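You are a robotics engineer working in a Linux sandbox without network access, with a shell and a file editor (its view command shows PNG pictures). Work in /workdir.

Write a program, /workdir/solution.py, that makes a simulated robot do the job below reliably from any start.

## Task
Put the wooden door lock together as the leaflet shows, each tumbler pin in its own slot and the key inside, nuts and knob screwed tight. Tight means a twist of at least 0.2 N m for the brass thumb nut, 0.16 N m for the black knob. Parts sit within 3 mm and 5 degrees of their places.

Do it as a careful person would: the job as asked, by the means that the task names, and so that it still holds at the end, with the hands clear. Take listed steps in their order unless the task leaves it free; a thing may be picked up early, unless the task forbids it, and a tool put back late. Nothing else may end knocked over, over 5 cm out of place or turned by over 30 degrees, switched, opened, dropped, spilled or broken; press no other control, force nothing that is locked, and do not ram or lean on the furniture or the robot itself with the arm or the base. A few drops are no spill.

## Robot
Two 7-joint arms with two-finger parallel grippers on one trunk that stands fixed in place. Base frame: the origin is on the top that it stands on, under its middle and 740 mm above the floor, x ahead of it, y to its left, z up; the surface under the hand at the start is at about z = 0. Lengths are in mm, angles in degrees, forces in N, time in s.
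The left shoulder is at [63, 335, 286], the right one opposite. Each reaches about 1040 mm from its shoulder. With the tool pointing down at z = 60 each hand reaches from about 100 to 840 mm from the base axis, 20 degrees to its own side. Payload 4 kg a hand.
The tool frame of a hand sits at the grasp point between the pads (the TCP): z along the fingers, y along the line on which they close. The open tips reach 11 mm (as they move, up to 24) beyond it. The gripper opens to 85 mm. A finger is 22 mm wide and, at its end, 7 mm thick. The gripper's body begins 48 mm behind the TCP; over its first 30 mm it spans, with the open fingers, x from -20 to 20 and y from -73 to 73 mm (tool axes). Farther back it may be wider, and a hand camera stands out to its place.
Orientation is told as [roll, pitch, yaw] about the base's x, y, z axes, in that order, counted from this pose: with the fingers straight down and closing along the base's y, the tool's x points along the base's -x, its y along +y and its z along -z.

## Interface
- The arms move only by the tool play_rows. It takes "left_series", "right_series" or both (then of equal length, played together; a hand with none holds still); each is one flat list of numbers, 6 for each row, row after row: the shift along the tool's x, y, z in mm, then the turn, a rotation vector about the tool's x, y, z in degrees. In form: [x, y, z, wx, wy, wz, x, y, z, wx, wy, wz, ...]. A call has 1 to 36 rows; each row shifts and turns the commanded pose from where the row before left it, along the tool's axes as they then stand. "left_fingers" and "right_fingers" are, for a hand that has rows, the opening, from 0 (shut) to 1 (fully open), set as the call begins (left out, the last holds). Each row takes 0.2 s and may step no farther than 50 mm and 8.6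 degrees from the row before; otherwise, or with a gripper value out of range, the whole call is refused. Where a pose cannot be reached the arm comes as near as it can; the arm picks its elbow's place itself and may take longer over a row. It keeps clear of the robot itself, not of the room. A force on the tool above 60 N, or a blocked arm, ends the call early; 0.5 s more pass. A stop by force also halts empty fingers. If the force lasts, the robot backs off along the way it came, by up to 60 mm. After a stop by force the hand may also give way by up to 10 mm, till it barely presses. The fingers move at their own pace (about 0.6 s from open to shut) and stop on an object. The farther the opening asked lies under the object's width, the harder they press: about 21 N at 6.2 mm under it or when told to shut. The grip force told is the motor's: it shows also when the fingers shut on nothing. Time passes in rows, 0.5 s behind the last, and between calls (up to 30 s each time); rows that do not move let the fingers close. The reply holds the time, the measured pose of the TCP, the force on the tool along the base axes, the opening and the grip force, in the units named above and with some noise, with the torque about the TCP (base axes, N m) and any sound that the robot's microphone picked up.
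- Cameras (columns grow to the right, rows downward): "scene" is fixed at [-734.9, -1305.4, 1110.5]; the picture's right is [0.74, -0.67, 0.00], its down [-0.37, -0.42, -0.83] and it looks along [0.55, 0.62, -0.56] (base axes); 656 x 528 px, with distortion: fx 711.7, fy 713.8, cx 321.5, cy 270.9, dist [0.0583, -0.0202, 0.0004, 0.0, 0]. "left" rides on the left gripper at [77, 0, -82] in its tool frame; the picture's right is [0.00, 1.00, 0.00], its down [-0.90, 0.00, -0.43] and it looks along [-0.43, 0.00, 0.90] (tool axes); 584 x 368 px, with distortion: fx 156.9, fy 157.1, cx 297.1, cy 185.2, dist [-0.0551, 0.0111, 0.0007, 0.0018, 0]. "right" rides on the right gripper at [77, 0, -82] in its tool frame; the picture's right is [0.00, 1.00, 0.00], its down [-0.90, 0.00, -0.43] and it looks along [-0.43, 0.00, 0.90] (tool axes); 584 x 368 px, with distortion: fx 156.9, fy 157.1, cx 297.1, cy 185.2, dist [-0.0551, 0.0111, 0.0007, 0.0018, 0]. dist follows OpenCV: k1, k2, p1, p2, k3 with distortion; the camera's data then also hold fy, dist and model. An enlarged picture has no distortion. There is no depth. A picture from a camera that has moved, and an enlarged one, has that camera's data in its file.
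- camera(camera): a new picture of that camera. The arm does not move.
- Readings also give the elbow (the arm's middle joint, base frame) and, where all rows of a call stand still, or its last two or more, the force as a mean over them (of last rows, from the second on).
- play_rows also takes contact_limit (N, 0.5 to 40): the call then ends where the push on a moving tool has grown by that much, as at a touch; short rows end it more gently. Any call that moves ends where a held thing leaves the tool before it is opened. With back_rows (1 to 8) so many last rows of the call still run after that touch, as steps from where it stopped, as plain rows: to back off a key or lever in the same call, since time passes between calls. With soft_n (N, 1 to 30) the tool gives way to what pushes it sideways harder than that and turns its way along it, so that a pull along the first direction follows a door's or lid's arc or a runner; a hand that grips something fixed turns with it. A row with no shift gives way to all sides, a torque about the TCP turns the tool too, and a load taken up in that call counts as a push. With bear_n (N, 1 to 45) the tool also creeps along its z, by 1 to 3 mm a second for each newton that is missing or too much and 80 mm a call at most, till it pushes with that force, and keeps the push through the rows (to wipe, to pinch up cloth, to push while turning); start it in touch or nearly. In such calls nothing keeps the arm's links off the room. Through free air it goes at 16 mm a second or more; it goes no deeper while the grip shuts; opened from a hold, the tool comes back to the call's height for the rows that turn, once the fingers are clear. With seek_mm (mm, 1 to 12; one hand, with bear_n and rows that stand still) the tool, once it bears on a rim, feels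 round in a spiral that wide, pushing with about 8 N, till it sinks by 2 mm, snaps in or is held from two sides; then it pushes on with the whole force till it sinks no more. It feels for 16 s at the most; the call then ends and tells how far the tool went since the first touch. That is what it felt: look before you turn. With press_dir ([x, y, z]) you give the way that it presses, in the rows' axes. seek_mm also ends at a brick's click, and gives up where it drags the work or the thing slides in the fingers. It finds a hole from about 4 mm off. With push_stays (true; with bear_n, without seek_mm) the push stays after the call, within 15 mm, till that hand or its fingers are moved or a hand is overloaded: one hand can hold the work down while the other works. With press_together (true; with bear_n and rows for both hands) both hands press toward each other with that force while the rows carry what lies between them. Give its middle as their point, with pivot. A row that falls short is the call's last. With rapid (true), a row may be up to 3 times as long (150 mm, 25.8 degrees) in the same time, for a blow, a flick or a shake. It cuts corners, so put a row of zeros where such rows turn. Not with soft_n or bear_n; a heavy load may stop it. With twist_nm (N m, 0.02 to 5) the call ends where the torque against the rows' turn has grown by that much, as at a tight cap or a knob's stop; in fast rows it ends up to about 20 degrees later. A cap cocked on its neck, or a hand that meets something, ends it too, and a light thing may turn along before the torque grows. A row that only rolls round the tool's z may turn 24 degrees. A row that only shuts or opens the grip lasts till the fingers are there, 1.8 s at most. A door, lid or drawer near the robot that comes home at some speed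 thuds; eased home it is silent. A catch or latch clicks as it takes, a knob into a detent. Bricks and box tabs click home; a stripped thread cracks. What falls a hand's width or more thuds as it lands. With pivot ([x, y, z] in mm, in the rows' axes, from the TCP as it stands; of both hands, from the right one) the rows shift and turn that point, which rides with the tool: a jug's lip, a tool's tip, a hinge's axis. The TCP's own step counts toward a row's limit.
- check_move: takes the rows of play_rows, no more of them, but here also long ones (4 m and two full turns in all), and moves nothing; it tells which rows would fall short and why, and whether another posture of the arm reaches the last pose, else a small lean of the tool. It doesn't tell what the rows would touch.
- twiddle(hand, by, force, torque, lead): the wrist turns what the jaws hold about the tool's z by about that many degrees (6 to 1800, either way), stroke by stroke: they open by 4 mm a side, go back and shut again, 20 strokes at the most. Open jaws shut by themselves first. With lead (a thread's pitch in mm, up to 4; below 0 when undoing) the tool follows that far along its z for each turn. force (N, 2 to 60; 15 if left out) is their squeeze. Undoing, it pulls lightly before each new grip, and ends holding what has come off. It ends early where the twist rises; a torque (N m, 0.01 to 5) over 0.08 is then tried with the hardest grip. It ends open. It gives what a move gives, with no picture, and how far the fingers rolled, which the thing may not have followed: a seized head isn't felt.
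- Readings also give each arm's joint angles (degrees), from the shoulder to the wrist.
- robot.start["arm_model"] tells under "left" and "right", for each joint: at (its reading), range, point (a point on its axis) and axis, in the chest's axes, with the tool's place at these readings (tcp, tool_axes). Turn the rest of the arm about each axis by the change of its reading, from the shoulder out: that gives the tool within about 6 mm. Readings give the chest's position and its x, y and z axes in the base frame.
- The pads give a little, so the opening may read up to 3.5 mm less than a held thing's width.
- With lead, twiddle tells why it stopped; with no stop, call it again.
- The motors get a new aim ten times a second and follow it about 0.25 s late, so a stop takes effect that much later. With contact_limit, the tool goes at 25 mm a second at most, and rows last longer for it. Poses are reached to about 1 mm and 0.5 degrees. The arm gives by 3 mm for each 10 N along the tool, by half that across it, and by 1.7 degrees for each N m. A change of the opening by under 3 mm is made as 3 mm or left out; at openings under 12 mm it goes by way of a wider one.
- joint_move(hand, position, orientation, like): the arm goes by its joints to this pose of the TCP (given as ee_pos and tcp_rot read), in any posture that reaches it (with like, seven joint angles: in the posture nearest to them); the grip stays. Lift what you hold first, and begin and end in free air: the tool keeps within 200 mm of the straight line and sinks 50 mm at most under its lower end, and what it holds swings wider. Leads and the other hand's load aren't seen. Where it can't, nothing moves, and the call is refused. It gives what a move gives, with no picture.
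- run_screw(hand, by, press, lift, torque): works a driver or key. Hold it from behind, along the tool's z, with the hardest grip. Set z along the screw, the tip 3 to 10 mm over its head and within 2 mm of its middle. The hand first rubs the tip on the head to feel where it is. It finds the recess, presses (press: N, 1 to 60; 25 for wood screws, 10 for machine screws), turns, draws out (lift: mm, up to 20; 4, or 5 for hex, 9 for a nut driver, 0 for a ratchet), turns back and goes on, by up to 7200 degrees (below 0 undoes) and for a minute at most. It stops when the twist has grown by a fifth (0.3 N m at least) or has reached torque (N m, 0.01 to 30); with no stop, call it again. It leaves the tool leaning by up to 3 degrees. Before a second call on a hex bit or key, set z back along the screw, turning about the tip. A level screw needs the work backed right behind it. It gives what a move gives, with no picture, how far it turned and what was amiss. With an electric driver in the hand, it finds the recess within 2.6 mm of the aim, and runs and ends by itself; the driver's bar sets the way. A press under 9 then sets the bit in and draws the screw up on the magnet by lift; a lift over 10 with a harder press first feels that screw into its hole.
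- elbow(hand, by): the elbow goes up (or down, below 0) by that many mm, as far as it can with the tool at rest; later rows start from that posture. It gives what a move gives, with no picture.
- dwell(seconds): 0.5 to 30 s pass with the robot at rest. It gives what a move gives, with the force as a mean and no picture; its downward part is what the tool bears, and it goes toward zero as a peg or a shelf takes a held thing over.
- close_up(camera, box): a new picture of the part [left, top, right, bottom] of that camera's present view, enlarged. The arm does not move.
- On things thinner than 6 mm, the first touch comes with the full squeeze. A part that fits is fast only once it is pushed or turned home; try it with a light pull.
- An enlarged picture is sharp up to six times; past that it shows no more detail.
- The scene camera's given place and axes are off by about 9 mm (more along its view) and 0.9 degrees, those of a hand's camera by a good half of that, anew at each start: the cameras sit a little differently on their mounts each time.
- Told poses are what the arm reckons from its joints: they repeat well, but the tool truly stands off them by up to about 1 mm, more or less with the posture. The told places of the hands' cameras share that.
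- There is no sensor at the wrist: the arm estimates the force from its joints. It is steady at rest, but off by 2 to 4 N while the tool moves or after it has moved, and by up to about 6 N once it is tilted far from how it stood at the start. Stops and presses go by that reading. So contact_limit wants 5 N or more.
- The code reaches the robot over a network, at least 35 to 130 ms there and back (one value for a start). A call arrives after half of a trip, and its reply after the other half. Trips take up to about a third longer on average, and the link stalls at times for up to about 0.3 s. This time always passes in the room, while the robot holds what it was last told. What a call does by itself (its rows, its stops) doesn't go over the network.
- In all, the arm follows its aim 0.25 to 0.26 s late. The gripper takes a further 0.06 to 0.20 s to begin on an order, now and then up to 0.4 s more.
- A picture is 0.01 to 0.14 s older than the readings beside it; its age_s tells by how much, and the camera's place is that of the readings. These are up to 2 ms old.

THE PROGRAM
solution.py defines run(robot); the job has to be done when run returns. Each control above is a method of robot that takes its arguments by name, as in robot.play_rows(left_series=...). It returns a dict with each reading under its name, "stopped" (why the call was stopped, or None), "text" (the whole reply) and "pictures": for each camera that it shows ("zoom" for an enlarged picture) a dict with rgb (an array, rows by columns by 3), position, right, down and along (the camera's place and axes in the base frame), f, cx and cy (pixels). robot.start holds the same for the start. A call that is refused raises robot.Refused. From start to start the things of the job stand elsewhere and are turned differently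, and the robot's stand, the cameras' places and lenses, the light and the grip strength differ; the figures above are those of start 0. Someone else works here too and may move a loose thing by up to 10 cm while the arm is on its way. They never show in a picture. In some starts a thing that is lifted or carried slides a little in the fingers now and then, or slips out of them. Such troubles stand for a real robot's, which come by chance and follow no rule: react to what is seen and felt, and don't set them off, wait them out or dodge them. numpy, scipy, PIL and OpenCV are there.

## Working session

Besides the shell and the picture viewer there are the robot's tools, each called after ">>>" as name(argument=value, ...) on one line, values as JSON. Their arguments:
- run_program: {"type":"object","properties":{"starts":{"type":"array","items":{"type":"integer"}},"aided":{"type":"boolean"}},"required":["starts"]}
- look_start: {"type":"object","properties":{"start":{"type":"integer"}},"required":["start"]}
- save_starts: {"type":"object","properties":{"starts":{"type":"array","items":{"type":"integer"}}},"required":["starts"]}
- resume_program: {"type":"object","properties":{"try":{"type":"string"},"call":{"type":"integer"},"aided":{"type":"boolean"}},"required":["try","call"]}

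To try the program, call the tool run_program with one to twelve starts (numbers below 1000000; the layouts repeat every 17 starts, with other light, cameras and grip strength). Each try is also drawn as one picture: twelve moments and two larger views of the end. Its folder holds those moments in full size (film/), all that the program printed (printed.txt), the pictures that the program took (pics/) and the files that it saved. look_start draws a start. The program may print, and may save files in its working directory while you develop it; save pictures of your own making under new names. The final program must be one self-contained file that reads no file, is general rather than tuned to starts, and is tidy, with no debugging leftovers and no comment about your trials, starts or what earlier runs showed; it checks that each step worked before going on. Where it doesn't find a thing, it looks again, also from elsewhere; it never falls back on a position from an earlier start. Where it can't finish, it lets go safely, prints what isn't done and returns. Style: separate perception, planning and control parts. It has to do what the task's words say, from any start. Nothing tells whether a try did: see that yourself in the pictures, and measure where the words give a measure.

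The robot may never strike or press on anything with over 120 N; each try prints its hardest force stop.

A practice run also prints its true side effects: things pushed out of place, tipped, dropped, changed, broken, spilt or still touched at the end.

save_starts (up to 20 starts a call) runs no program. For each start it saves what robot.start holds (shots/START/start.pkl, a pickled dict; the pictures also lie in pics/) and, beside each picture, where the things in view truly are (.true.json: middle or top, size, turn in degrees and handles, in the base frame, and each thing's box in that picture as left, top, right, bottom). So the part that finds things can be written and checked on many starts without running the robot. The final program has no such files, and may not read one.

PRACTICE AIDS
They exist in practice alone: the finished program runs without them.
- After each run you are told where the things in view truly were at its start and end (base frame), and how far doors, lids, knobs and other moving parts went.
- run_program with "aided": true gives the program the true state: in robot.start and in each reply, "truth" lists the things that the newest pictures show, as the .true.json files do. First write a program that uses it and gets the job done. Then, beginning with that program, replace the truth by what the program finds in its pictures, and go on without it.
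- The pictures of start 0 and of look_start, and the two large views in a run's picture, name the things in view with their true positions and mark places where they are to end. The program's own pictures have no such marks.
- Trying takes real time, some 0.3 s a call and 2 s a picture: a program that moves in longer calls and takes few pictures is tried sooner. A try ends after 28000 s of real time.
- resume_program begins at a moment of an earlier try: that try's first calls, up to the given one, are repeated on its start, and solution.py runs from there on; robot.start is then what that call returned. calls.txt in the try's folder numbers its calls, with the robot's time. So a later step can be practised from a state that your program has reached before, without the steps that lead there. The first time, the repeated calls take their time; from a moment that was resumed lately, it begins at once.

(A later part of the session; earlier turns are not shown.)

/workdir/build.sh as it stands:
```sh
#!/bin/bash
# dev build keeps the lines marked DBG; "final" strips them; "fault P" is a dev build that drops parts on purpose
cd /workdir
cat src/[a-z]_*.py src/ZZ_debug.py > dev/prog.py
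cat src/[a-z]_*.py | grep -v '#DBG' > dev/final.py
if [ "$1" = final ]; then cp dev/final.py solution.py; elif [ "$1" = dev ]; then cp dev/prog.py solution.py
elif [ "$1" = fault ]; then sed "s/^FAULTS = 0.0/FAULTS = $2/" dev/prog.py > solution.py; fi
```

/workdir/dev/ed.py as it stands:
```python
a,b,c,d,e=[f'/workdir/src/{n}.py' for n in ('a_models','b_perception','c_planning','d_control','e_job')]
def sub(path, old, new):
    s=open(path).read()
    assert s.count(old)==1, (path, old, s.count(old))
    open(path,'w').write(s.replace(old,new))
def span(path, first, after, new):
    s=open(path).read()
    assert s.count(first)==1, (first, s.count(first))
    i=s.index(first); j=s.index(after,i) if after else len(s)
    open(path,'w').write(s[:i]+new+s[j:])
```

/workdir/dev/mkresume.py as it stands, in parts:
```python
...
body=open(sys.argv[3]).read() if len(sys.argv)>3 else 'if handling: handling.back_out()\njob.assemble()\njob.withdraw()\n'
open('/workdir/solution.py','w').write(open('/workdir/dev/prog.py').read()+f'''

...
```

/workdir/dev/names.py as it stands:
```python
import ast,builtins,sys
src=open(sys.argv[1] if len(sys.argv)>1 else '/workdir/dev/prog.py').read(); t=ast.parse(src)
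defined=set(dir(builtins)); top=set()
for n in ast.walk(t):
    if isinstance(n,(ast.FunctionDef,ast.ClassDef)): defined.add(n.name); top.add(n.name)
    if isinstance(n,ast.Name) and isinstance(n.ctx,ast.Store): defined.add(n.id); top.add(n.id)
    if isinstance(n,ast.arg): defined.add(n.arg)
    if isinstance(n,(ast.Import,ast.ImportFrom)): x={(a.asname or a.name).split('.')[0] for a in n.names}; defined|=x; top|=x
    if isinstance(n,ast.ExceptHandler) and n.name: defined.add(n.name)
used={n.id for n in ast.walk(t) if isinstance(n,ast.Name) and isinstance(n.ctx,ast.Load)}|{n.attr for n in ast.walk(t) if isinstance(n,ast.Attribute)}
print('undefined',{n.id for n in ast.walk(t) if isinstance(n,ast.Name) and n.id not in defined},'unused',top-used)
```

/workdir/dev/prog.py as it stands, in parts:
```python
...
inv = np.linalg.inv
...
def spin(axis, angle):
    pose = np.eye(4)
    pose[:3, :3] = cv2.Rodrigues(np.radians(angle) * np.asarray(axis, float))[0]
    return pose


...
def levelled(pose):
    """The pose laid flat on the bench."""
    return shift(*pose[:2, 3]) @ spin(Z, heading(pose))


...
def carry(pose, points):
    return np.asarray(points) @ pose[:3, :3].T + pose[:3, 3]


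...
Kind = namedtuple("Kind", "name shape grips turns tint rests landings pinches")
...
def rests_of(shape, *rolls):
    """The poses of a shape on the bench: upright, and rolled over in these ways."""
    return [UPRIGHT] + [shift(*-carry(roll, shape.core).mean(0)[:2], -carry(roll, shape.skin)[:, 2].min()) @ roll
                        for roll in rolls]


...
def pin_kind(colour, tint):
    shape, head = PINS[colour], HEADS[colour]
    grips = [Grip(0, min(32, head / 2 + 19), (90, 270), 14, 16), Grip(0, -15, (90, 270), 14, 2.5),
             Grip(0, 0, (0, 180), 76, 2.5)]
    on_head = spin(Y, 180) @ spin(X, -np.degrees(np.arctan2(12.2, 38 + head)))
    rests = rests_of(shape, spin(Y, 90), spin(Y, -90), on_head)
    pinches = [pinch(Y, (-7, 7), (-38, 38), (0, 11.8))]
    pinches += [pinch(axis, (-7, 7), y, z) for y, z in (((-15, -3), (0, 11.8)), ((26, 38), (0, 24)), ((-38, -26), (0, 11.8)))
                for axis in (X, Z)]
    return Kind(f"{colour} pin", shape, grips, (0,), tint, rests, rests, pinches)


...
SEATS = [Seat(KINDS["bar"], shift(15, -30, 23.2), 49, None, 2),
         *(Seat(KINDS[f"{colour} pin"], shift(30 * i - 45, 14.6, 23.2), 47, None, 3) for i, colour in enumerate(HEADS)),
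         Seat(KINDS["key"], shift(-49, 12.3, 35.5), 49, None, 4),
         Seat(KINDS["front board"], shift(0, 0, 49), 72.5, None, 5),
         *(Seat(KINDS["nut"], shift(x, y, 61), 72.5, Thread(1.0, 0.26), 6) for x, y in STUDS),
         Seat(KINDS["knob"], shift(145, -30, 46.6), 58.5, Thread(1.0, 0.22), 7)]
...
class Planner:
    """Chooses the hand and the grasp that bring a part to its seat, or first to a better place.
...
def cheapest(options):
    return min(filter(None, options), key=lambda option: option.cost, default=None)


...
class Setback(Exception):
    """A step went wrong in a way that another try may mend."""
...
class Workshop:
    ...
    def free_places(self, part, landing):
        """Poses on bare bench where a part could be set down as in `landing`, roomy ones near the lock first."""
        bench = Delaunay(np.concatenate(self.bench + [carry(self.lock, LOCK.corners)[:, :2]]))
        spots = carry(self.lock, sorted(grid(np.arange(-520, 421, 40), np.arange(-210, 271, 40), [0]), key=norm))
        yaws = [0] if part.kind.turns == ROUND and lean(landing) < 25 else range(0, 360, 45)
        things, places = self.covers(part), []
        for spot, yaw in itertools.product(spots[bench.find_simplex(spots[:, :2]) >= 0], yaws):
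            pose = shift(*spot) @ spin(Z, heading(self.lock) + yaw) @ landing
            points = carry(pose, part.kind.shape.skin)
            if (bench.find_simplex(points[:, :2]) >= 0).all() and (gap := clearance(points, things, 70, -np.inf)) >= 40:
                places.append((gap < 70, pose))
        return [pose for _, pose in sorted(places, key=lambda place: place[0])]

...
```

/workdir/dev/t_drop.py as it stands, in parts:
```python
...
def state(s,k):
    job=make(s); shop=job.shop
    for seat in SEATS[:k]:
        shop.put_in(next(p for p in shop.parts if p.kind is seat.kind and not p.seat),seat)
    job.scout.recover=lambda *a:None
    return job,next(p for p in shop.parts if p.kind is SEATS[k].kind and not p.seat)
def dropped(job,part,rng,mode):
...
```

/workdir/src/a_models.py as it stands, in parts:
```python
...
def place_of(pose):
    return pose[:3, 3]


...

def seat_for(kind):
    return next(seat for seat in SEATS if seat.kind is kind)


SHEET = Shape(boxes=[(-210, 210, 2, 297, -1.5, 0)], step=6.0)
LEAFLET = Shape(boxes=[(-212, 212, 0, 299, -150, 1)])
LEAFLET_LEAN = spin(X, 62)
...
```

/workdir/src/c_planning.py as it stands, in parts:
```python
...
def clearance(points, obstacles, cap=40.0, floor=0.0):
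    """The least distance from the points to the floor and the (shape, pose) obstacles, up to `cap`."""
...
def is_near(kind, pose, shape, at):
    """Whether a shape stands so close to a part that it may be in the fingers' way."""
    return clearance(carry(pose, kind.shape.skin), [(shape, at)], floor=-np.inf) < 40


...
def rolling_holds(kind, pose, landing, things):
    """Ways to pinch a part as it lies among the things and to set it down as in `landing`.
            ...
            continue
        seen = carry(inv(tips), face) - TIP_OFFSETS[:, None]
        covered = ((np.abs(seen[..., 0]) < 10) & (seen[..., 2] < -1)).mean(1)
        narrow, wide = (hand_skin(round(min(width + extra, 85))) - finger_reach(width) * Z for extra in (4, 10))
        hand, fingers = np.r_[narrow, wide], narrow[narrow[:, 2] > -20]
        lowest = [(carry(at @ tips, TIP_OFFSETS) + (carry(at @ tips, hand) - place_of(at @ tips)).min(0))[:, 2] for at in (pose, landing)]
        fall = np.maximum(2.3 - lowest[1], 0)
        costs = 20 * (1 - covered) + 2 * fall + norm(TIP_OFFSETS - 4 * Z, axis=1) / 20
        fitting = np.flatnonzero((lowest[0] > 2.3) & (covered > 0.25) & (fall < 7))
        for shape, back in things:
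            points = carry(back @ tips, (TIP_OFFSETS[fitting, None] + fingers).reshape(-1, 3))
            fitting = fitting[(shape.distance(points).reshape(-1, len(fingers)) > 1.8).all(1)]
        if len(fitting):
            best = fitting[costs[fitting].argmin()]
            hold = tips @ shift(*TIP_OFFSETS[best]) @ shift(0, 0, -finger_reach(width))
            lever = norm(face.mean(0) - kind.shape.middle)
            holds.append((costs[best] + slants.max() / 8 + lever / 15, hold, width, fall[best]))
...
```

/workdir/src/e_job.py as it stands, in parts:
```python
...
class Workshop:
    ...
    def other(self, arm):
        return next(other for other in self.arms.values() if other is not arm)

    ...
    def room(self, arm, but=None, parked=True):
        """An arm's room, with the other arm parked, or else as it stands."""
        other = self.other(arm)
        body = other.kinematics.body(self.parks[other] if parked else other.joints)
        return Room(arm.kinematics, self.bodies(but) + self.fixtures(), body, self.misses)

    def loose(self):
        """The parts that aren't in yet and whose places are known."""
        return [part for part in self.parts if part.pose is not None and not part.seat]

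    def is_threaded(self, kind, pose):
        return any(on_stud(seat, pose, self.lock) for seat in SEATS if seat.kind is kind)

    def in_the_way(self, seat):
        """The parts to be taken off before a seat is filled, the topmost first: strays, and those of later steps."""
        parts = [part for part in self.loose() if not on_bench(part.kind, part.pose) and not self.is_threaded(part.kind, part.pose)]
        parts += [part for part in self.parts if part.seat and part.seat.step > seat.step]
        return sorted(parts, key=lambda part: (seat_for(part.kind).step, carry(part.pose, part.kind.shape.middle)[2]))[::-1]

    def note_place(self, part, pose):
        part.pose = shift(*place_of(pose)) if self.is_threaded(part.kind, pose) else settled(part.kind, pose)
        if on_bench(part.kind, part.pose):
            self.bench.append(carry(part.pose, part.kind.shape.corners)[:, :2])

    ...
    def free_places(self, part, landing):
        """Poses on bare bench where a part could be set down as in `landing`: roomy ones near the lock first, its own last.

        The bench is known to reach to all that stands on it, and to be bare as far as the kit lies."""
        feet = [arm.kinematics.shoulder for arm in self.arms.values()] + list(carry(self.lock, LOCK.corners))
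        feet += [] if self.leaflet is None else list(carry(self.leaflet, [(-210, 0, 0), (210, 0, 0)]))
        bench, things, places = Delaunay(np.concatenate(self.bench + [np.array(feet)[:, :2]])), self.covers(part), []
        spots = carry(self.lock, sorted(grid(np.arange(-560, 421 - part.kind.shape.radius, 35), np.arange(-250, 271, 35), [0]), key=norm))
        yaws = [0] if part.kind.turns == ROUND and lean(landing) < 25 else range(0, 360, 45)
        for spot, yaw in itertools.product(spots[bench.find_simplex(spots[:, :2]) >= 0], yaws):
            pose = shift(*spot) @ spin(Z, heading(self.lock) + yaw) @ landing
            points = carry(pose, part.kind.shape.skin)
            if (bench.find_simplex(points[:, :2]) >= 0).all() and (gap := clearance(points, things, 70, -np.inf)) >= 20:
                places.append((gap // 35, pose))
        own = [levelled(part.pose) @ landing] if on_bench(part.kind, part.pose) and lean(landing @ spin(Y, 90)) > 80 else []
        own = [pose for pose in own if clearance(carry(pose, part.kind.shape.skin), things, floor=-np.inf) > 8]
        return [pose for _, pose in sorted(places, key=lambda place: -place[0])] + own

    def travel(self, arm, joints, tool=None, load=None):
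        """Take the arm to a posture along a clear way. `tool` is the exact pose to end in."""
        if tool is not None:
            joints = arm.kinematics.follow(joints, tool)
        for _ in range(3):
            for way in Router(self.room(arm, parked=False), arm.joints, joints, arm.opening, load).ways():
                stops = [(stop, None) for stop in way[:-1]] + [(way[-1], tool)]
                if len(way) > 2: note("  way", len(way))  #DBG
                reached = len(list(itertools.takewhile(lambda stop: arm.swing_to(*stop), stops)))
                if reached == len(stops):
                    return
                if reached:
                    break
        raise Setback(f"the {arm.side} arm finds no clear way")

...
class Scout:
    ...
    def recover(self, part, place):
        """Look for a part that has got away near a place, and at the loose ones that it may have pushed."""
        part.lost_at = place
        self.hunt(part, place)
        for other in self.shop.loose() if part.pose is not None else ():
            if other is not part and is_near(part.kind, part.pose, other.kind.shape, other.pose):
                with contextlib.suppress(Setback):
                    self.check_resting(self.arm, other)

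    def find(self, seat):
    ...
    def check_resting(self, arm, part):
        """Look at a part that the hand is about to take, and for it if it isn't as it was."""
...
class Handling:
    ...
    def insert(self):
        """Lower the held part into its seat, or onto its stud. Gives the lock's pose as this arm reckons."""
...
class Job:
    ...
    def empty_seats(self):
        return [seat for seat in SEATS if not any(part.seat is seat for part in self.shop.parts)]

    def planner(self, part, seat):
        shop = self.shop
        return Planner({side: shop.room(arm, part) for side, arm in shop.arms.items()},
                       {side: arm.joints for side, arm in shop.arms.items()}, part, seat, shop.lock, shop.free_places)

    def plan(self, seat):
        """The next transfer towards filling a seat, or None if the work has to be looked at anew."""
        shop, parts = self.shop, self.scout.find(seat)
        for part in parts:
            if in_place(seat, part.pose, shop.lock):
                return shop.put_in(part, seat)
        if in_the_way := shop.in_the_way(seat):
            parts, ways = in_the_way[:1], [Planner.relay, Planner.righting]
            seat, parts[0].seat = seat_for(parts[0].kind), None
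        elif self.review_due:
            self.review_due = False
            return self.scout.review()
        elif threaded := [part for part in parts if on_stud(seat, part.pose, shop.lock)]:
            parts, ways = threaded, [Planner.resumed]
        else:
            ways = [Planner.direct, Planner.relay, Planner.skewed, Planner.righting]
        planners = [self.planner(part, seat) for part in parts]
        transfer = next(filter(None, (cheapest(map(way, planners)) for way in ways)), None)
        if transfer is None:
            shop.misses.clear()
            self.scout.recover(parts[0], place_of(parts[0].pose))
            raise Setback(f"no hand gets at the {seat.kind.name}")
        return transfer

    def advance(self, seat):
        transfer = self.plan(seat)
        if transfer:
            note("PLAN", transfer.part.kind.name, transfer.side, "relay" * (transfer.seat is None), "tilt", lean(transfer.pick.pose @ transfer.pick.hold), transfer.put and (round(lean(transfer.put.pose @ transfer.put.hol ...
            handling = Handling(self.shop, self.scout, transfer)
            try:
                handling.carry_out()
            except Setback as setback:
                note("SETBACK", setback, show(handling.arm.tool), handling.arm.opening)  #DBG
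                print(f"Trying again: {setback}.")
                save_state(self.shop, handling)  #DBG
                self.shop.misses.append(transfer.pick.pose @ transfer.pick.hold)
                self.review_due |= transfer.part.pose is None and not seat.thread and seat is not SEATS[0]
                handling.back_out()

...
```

```bash
cd /workdir && python3 - <<'EOF'
import sys; sys.path.insert(0,'/workdir/dev')
from ed import *
span(e,'        own = [levelled(part.pose)','    def travel(self','''        return [pose for _, pose in sorted(places, key=lambda place: -place[0])]

''')
sub(e,'roomy ones near the lock first, its own last.','roomy ones near the lock first.')
EOF
./build.sh; cd dev; export OMP_NUM_THREADS=1; (timeout 550 python3 t_drop.py bench 0 16 > /tmp/d1.txt 2>&1;  timeout 200 python3 t_drop.py lock 0 8 >> /tmp/d1.txt 2>&1) & timeout 550 python3 t_drop.py lock 3 24 > /tmp/d2.txt 2>&1; wait; cat /tmp/d1.txt /tmp/d2.txt
```

```text
0 lay 14 bar rest 0 [-286.  178.   18.] yaw -11 1s l t0>0 w30+20 L0 c4|
1 lay 8 bar rest 3 [-349.   53.   12.] yaw -93 4s r t2>58 w30+20 L122 c68| r t0>55 w23+20 L35 c51| r t0>0 w30+20 L0 c9|
2 lay 14 bar rest 2 [-405.  188.   15.] yaw 36 2s l t0>55 w23+20 L35 c52| l t0>0 w30+20 L0 c2|
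3 lay 13 bar rest 0 [-349.   62.   18.] yaw -114 0s r t0>0 w30+20 L0 c7|
4 lay 12 bar rest 2 [-447.  -37.   15.] yaw -98 2s l t10>56 w23+20 L35 c53| l t0>0 w30+20 L0 c8|
5 lay 11 bar rest 2 [-648.  109.   15.] yaw 174 2s l t0>55 w23+20 L35 c52| l t0>0 w30+20 L0 c3|
6 lay 7 bar rest 2 [-386.   45.   15.] yaw 82 3s l t0>55 w23+20 L35 c51| r t0>0 w30+20 L0 c7|
7 lay 16 bar rest 3 [-450.  135.   12.] yaw 60 5s l t2>58 w30+20 L122 c68| l t0>55 w23+20 L35 c52| r t0>0 w30+20 L0 c8|
8 lay 12 bar rest 1 [-395.  157.   15.] yaw -178 3s l t0>55 w23+20 L35 c54| l t0>0 w30+20 L0 c8|
9 lay 7 bar rest 3 [-443.  183.   12.] yaw -156 6s l t2>58 w30+20 L122 c70| r t0>55 w23+20 L35 c53| r t0>0 w30+20 L0 c7|
10 lay 13 bar rest 2 [-399.   15.   15.] yaw -42 3s l t0>55 w23+20 L35 c53| l t25>25 w30+9 L0 c14|
11 lay 2 bar rest 3 [-499.  -16.   12.] yaw 56 5s l t8>59 w30+20 L122 c71| l t0>55 w23+20 L35 c51| l t0>0 w30+20 L0 c2|
12 lay 10 bar rest 3 [-441.  116.   12.] yaw -75 5s l t2>58 w30+20 L122 c69| l t0>55 w23+20 L35 c51| l t0>0 w30+20 L0 c8|
13 lay 15 bar rest 2 [-482.  -95.   15.] yaw 23 3s l t0>55 w23+20 L35 c52| l t0>0 w30+20 L0 c5|
14 lay 2 bar rest 1 [-435.   10.   15.] yaw 3 2s l t0>55 w23+20 L35 c52| l t0>0 w30+20 L0 c2|
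15 lay 15 bar rest 0 [-282.  -89.   18.] yaw 104 0s l t0>0 w30+20 L0 c4|
0 lay 14 bar rest 1 [ 91. -54.  64.] yaw 46 3s l t0>55 w23+20 L35 c52| l t0>0 w30+20 L0 c2|
1 lay 8 bar rest 0 [-86.  63.  67.] yaw 23 3s r t0>0 w30+20 L0 c3| r t0>0 w30+20 L0 c3|
2 lay 14 bar rest 2 [111.  24.  64.] yaw -124 3s l t0>55 w23+20 L35 c52| l t0>0 w30+20 L0 c8|
3 lay 13 bar rest 1 [83. 76. 64.] yaw 127 3s r t0>55 w23+20 L35 c52| r t0>0 w30+20 L0 c7|
4 lay 12 bar rest 1 [68. 17. 64.] yaw -81 4s r t0>55 w23+20 L35 c51| l t0>0 w30+20 L0 c6|
5 lay 11 bar rest 3 [92.  5. 56.] yaw -167 5s r t2>58 w30+20 L122 c70| l t0>55 w23+20 L35 c52| l t0>0 w30+20 L0 c9|
6 lay 7 bar rest 2 [-42. -30.  64.] yaw -135 4s l t0>55 w23+20 L35 c52| r t0>0 w30+20 L0 c7|
7 lay 16 bar rest 2 [-72.  64.  64.] yaw -26 3s r t0>55 w23+20 L35 c52| r t0>0 w30+20 L0 c4|
0 lay 0 black pin rest 2 [ 20. -14.  54.] yaw -179 4s r t30>60 w76+9 L0 c41| l t0>0 w14+20 L0 c9|
1 lay 4 black pin rest 1 [-92. -38.  56.] yaw -26 5s r t40>50 w76+9 L0 c44| r t0>0 w14+20 L0 c7|
2 lay 13 black pin rest 3 [143.  62.  25.] yaw -26 30s r t15>15 w14+14 L165 c10| l t5>5 w14+20 L165 c5| l t5>5 w14+20 L165 c5| l t5>5 w14+20 L165 c5| l t5>5 w14+20 L165 c5| l t5>5 w14+20 L165 c5|
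3 lay 6 black pin rest 3 [97. 49. 59.] yaw 169 8s l t52>40 w76+9 L90 c34| r t30>60 w76+9 L0 c62| r t0>0 w14+20 L0 c7|
4 lay 13 black pin rest 0 [130. -73.  27.] yaw -68 7s !!FAIL
5 lay 5 black pin rest 0 [-48.  13.  59.] yaw -20 6s l t0>0 w76+9 L0 c8| r t0>0 w14+20 L0 c9|
6 lay 13 black pin rest 2 [-84.  50.  56.] yaw 63 6s r t40>50 w76+9 L0 c46| l t0>0 w14+20 L0 c9|
7 lay 16 black pin rest 0 [122. -30.  59.] yaw 180 4s l t0>0 w76+9 L0 c8| l t0>0 w14+20 L0 c7|
8 lay 10 black pin rest 2 [ 5. 69. 56.] yaw -89 4s r t30>60 w76+9 L0 c48| l t12>12 w14+20 L0 c12|
9 lay 10 black pin rest 0 [-101.  -88.   27.] yaw -121 6s l t0>0 w76+9 L0 c9| l t0>0 w14+20 L0 c7|
10 lay 2 black pin rest 2 [131.  25.  22.] yaw -24 11s r t10>10 w12+4 L90 c25| l t30>60 w76+9 L0 c65| l t12>12 w14+20 L0 c13|
11 lay 5 black pin rest 0 [34. 25. 43.] yaw -32 7s r t0>0 w14+20 L0 c8| r t0>0 w14+20 L0 c9|
12 lay 0 black pin rest 2 [-32.  11.  42.] yaw 97 3s l t30>60 w76+9 L0 c79| l t25>25 w14+20 L0 c16|
13 lay 5 black pin rest 2 [100.  19.  56.] yaw -167 9s l t0>0 w12+20 L90 c18| r t30>60 w76+9 L0 c59| r t0>0 w14+20 L0 c10|
14 lay 7 black pin rest 1 [  7. -37.  54.] yaw -21 3s l t20>70 w76+9 L0 c86| l t0>0 w14+20 L0 c7|
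15 lay 10 black pin rest 1 [85. 93. 22.] yaw 88 4s r t30>60 w76+9 L0 c48| l t25>25 w14+20 L0 c10|
16 lay 0 black pin rest 1 [123.  79.  22.] yaw -107 7s r t0>0 w76+9 L90 c9| l t30>60 w76+9 L0 c63| l t0>0 w14+20 L0 c7|
17 lay 3 black pin rest 0 [-108.   34.   61.] yaw -43 6s r t0>0 w76+9 L0 c10| l t0>0 w14+20 L0 c10|
18 lay 1 black pin rest 3 [ 49. -43.  56.] yaw -80 7s r t33>60 w76+9 L90 c44| r t30>60 w76+9 L0 c59| l t0>0 w14+20 L0 c6|
19 lay 15 black pin rest 3 [-108.  -25.   56.] yaw 86 8s l t42>50 w76+9 L90 c77| l t30>60 w76+9 L0 c64| r t0>0 w14+20 L0 c10|
20 lay 5 black pin rest 2 [28. 66. 56.] yaw -34 5s l t50>40 w76+9 L0 c39| l t0>0 w14+20 L0 c5|
21 lay 6 black pin rest 2 [-80.  51.  56.] yaw -49 5s l t50>40 w76+9 L0 c39| l t0>0 w14+20 L0 c8|
22 lay 1 black pin rest 1 [  2. -39.  54.] yaw 94 5s r t30>60 w76+9 L0 c60| l t0>0 w14+20 L0 c6|
23 lay 14 black pin rest 1 [-70.  -1.  43.] yaw -84 4s l t30>60 w76+9 L0 c78| l t12>12 w14+20 L0 c11|
```

```bash
cd /workdir && python3 - <<'EOF'
import sys; sys.path.insert(0,'/workdir/dev')
from ed import *
sub(a,'''    return Kind(f"{colour} pin", shape, grips, (0,), tint, rests, rests, pinches)''','''    landings = rests[:3] + rests_of(shape, spin(X, 40), spin(X, -40), on_head)[1:]
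    return Kind(f"{colour} pin", shape, grips, (0,), tint, rests, landings, pinches)''')
EOF
./build.sh; cd dev; export OMP_NUM_THREADS=1; (timeout 400 python3 t_drop.py bench 1 14 > /tmp/d1.txt 2>&1;  timeout 100 python3 t_drop.py lock 3 8 2 >> /tmp/d1.txt 2>&1) & (timeout 250 python3 t_drop.py roll 11 10 > /tmp/d2.txt 2>&1; timeout 250 python3 t_drop.py lock 11 10 >> /tmp/d2.txt 2>&1); wait; cat /tmp/d1.txt /tmp/d2.txt; cd ..; python3 dev/names.py; ./build.sh fault 0.6
```

```text
0 lay 13 red pin rest 3 [-18. 155.   8.] yaw 88 5s r t47>80 w14+20 L40 c36| l t12>12 w14+20 L0 c10|
1 lay 5 red pin rest 1 [-168.    2.    7.] yaw 20 3s !!FAIL
2 lay 7 red pin rest 1 [-191.  -38.    7.] yaw -146 3s r t30>60 w76+9 L0 c60| l t25>25 w14+20 L0 c13|
3 lay 9 red pin rest 0 [-117. -187.   12.] yaw -4 2s l t0>0 w14+20 L0 c8|
4 lay 11 red pin rest 2 [ -99. -118.    7.] yaw -106 7s l t0>0 w76+9 L90 c13| l t30>60 w76+9 L0 c62| l t25>25 w14+20 L0 c15|
5 lay 4 red pin rest 3 [-408. -117.    8.] yaw 164 26s l t3>3 w14+20 L167 c6| r t3>3 w14+20 L167 c4| r t3>3 w14+20 L167 c4| r t3>3 w14+20 L167 c4| r t3>3 w14+20 L167 c4| r t3>3 w14+20 L167 c4|
6 lay 9 red pin rest 3 [-173. -134.    8.] yaw 159 10s l t3>3 w14+20 L167 c5| r t47>80 w14+20 L40 c40| r t12>12 w14+20 L0 c12|
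7 lay 1 red pin rest 1 [-425.   10.    7.] yaw 101 7s l t0>0 w76+9 L90 c16| r t30>60 w76+9 L0 c59| l t0>0 w14+20 L0 c5|
8 lay 0 red pin rest 3 [-29. 170.   8.] yaw 117 30s l t7>7 w14+20 L167 c11| l t7>7 w14+20 L167 c10| l t3>3 w14+20 L167 c5| l t3>3 w14+20 L167 c5| l t3>3 w14+20 L167 c5| l t3>3 w14+20 L167 c5|
9 lay 9 red pin rest 2 [-159. -198.    7.] yaw 16 7s r t10>10 w12+20 L90 c23| l t30>60 w76+9 L0 c65| l t12>12 w14+20 L0 c10|
10 lay 10 red pin rest 0 [-295. -189.   12.] yaw -112 1s r t12>12 w14+20 L0 c10|
11 lay 8 red pin rest 0 [-181.  -31.   12.] yaw 173 2s r t0>0 w14+20 L0 c8|
12 lay 3 red pin rest 2 [-407. -168.    7.] yaw 26 7s r t10>10 w76+9 L90 c19| l t30>60 w76+9 L0 c62| r t25>25 w14+20 L0 c13|
13 lay 4 red pin rest 0 [-428. -207.   12.] yaw -0 0s l t25>25 w14+20 L0 c12|
2 lay 13 black pin rest 3 [143.  62.  25.] yaw -26 6s r t45>80 w14+20 L40 c34| l t0>0 w14+20 L0 c10|
0 lay 7 knob rest 0 [-250.  202.   16.] yaw -44 6s r t0>0 w28+20 L0 c27|
1 lay 3 knob rest 1 [-431. -233.   14.] yaw 140 6s r t60>60 w32+20 L90 c33| r t40>50 w28+20 L0 c17| l t12>12 w28+20 L0 c22|
2 lay 6 knob rest 0 [-336.  337.   16.] yaw -34 7s !!FAIL
3 lay 7 knob rest 0 [-160.   98.   16.] yaw -18 6s r t0>0 w28+20 L0 c20|
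4 lay 15 knob rest 1 [-275.  195.   14.] yaw -86 2s l t40>50 w28+20 L0 c17| l t25>25 w28+20 L0 c25|
5 lay 16 knob rest 0 [-161.   49.   16.] yaw -6 13s l t35>35 w28+6 L0 c54|
6 lay 5 knob rest 2 [-163.  102.   16.] yaw 102 10s r t60>30 w28+20 L90 c30| l t40>50 w28+20 L0 c17| r t12>12 w28+20 L0 c35|
7 lay 13 knob rest 2 [-212.  217.   16.] yaw 135 7s l t40>50 w28+20 L90 c42| l t20>70 w28+20 L0 c23| l t12>12 w28+20 L0 c27|
8 lay 14 knob rest 0 [-160.  -88.   16.] yaw 57 7s l t0>0 w28+20 L0 c19|
9 lay 10 knob rest 1 [-41. 195.  14.] yaw -84 3s l t20>70 w28+20 L0 c24| l t12>12 w28+20 L0 c22|
0 lay 7 knob rest 2 [-35. -71.  77.] yaw 166 8s l t60>30 w28+20 L90 c21| l t20>70 w28+20 L0 c23| r t25>25 w28+20 L0 c30|
1 lay 3 knob rest 2 [-129.   60.   31.] yaw 52 12s l t50>40 w28+20 L90 c30| l t40>50 w28+20 L0 c17| l t12>12 w28+20 L0 c22|
2 lay 6 knob rest 0 [-12. -38.  77.] yaw 123 8s l t0>0 w28+20 L0 c37| r t12>12 w28+20 L0 c36|
3 lay 7 knob rest 0 [73. 16. 77.] yaw 153 5s r t0>0 w28+20 L0 c20| r t0>0 w28+20 L0 c19|
4 lay 15 knob rest 0 [79. -9. 77.] yaw 22 4s r t0>0 w28+20 L0 c18| r t0>0 w28+20 L0 c18|
5 lay 16 knob rest 1 [ 9. -5. 92.] yaw -122 4s r t50>40 w28+20 L0 c18| l t0>0 w28+20 L0 c19|
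6 lay 5 knob rest 2 [121. -61.  31.] yaw 142 5s !!FAIL
7 lay 13 knob rest 2 [  2. -63.  77.] yaw -45 8s l t60>30 w28+20 L90 c21| l t10>80 w28+20 L0 c75| l t12>12 w28+20 L0 c27|
8 lay 14 knob rest 1 [146.  40.  29.] yaw -96 8s r t0>0 w32+20 L90 c7| r t40>50 w28+20 L0 c22| l t0>0 w28+20 L0 c19|
9 lay 10 knob rest 1 [-34.  60.  75.] yaw 155 4s r t40>50 w28+20 L0 c22| l t0>0 w28+20 L0 c19|
undefined set() unused {'load_state', '_', 'time', '__getattr__', 'run'}
```

```bash
cd /workdir && sed -i 's/(covered > 0.25) & (fall < 7)/(covered > 0.14) \& (fall < 7)/' src/c_planning.py && ./build.sh; cd dev; export OMP_NUM_THREADS=1; cat > t.py <<'EOF'
from t_drop import *
k=1
for i in (1,):
  rng=np.random.default_rng(i+100*k); s=int(rng.integers(17)); job,part=state(s,k); shop=job.shop; seat=SEATS[k]
  p,r=dropped(job,part,rng,'bench'); shop.note_place(part,p); P=job.planner(part,seat); kind=part.kind
  print([(o.kind.name,round(clearance(carry(part.pose,kind.shape.skin),[(o.kind.shape,o.pose)],floor=-99))) for o in shop.loose() if o is not part and is_near(kind,part.pose,o.kind.shape,o.pose)], carry(inv(shop.lock)@p,kind.shape.corners))
  for j,L in enumerate(kind.landings):
    H=rolling_holds(kind,part.pose,L,P.rooms['left'].things); print(j,len(H),len(rolling_holds(kind,part.pose,L,[])))
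EOF
python3 t.py & python3 t_drop.py bench 1 14 0 5 6 8; wait
```

```text
[('key', 3)] [[-166.11  -37.75   14.  ]
 [-143.54  -29.59   14.  ]
 [-191.95   33.73   14.  ]
 [-169.38   41.89   14.  ]
 [-166.11  -37.75    0.  ]
 [-143.54  -29.59    0.  ]
 [-191.95   33.73    0.  ]
 [-169.38   41.89    0.  ]]
0 0 4
1 8 88
2 0 0
3 0 12
4 0 14
5 0 4
0 lay 13 red pin rest 3 [-18. 155.   8.] yaw 88 7s l t33>60 w76+9 L90 c79| l t30>60 w76+9 L0 c55| l t12>12 w14+20 L0 c10|
5 lay 4 red pin rest 3 [-408. -117.    8.] yaw 164 7s l t42>50 w76+9 L90 c68| r t30>60 w76+9 L0 c58| r t0>0 w14+20 L0 c8|
6 lay 9 red pin rest 3 [-173. -134.    8.] yaw 159 10s l t3>3 w14+20 L167 c5| r t47>80 w14+20 L40 c40| r t12>12 w14+20 L0 c12|
8 lay 0 red pin rest 3 [-29. 170.   8.] yaw 117 11s l t7>7 w14+20 L167 c10| l t42>50 w76+9 L90 c71| l t30>60 w76+9 L0 c55| l t0>0 w14+20 L0 c6|
```

```bash
cd /workdir && python3 - <<'EOF'
import sys; sys.path.insert(0,'/workdir/dev')
from ed import *
span(e,'''        planners = [self.planner(part, seat) for part in parts]
        transfer = next''','    def advance(self','''        transfer = self.choose(parts, ways) or self.choose(shop.neighbours(parts[0]), [Planner.righting])
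        if transfer is None:
            shop.misses.clear()
            self.scout.recover(parts[0], place_of(parts[0].pose))
            raise Setback(f"no hand gets at the {parts[0].kind.name}")
        return transfer

''')
span(e,'    def planner(self, part, seat):','    def plan(self, seat):','''    def choose(self, parts, ways):
        """The best transfer of any of the parts, by the first of the planner's ways that yields one. Or None."""
        shop, planners = self.shop, []
        for part in parts:
            rooms = {side: shop.room(arm, part) for side, arm in shop.arms.items()}
            seat = next(seat for seat in self.empty_seats() if seat.kind is part.kind)
            planners.append(Planner(rooms, {side: arm.joints for side, arm in shop.arms.items()}, part, seat, shop.lock, shop.free_places))
        return next(filter(None, (cheapest(map(way, planners)) for way in ways)), None)

''')
sub(e,'''            parts, ways = in_the_way[:1], [Planner.relay, Planner.righting]
            seat, parts[0].seat = seat_for(parts[0].kind), None
''','''            parts, ways = in_the_way[:1], [Planner.relay, Planner.righting]
            parts[0].seat = None
''')
sub(e,'''    def is_threaded(self''','''    def neighbours(self, part):
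        """The loose parts that lie close to one."""
        return [other for other in self.loose() if other is not part and is_near(part.kind, part.pose, other.kind.shape, other.pose)]

    def is_threaded(self''')
sub(e,'''        for other in self.shop.loose() if part.pose is not None else ():
            if other is not part and is_near(part.kind, part.pose, other.kind.shape, other.pose):
                with contextlib.suppress(Setback):
                    self.check_resting(self.arm, other)
''','''        for other in self.shop.neighbours(part) if part.pose is not None else ():
            with contextlib.suppress(Setback):
                self.check_resting(self.arm, other)
''')
sub(e,'(seat_for(part.kind).step, carry','(STEPS[part.kind.name], carry')
sub(a,'''

def seat_for(kind):
    return next(seat for seat in SEATS if seat.kind is kind)

''','''STEPS = {seat.kind.name: seat.step for seat in SEATS}
''')
EOF
grep -n "STEPS = " -B2 -A3 src/a_models.py; sed -i 's/job.planner(part,seat)/None/' dev/t.py; ./build.sh fault 0.6; python3 dev/names.py; cd dev;  OMP_NUM_THREADS=1 python3 t_drop.py bench 1 14 1 2
```

```text
343-         *(Seat(KINDS["nut"], shift(x, y, 61), 72.5, Thread(1.0, 0.26), 6) for x, y in STUDS),
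344-         Seat(KINDS["knob"], shift(145, -30, 46.6), 58.5, Thread(1.0, 0.22), 7)]
345:STEPS = {seat.kind.name: seat.step for seat in SEATS}
346-
347-SHEET = Shape(boxes=[(-210, 210, 2, 297, -1.5, 0)], step=6.0)
348-LEAFLET = Shape(boxes=[(-212, 212, 0, 299, -150, 1)])
undefined set() unused {'load_state', '_', '__getattr__', 'run', 'time'}
1 lay 5 red pin rest 1 [-168.    2.    7.] yaw 20 8s r t10>10 w76+4 L90 c45| r t30>60 w76+9 L0 c54| r t0>0 w14+20 L0 c7|
2 lay 7 red pin rest 1 [-191.  -38.    7.] yaw -146 3s r t30>60 w76+9 L0 c55| l t25>25 w14+20 L0 c13|
```

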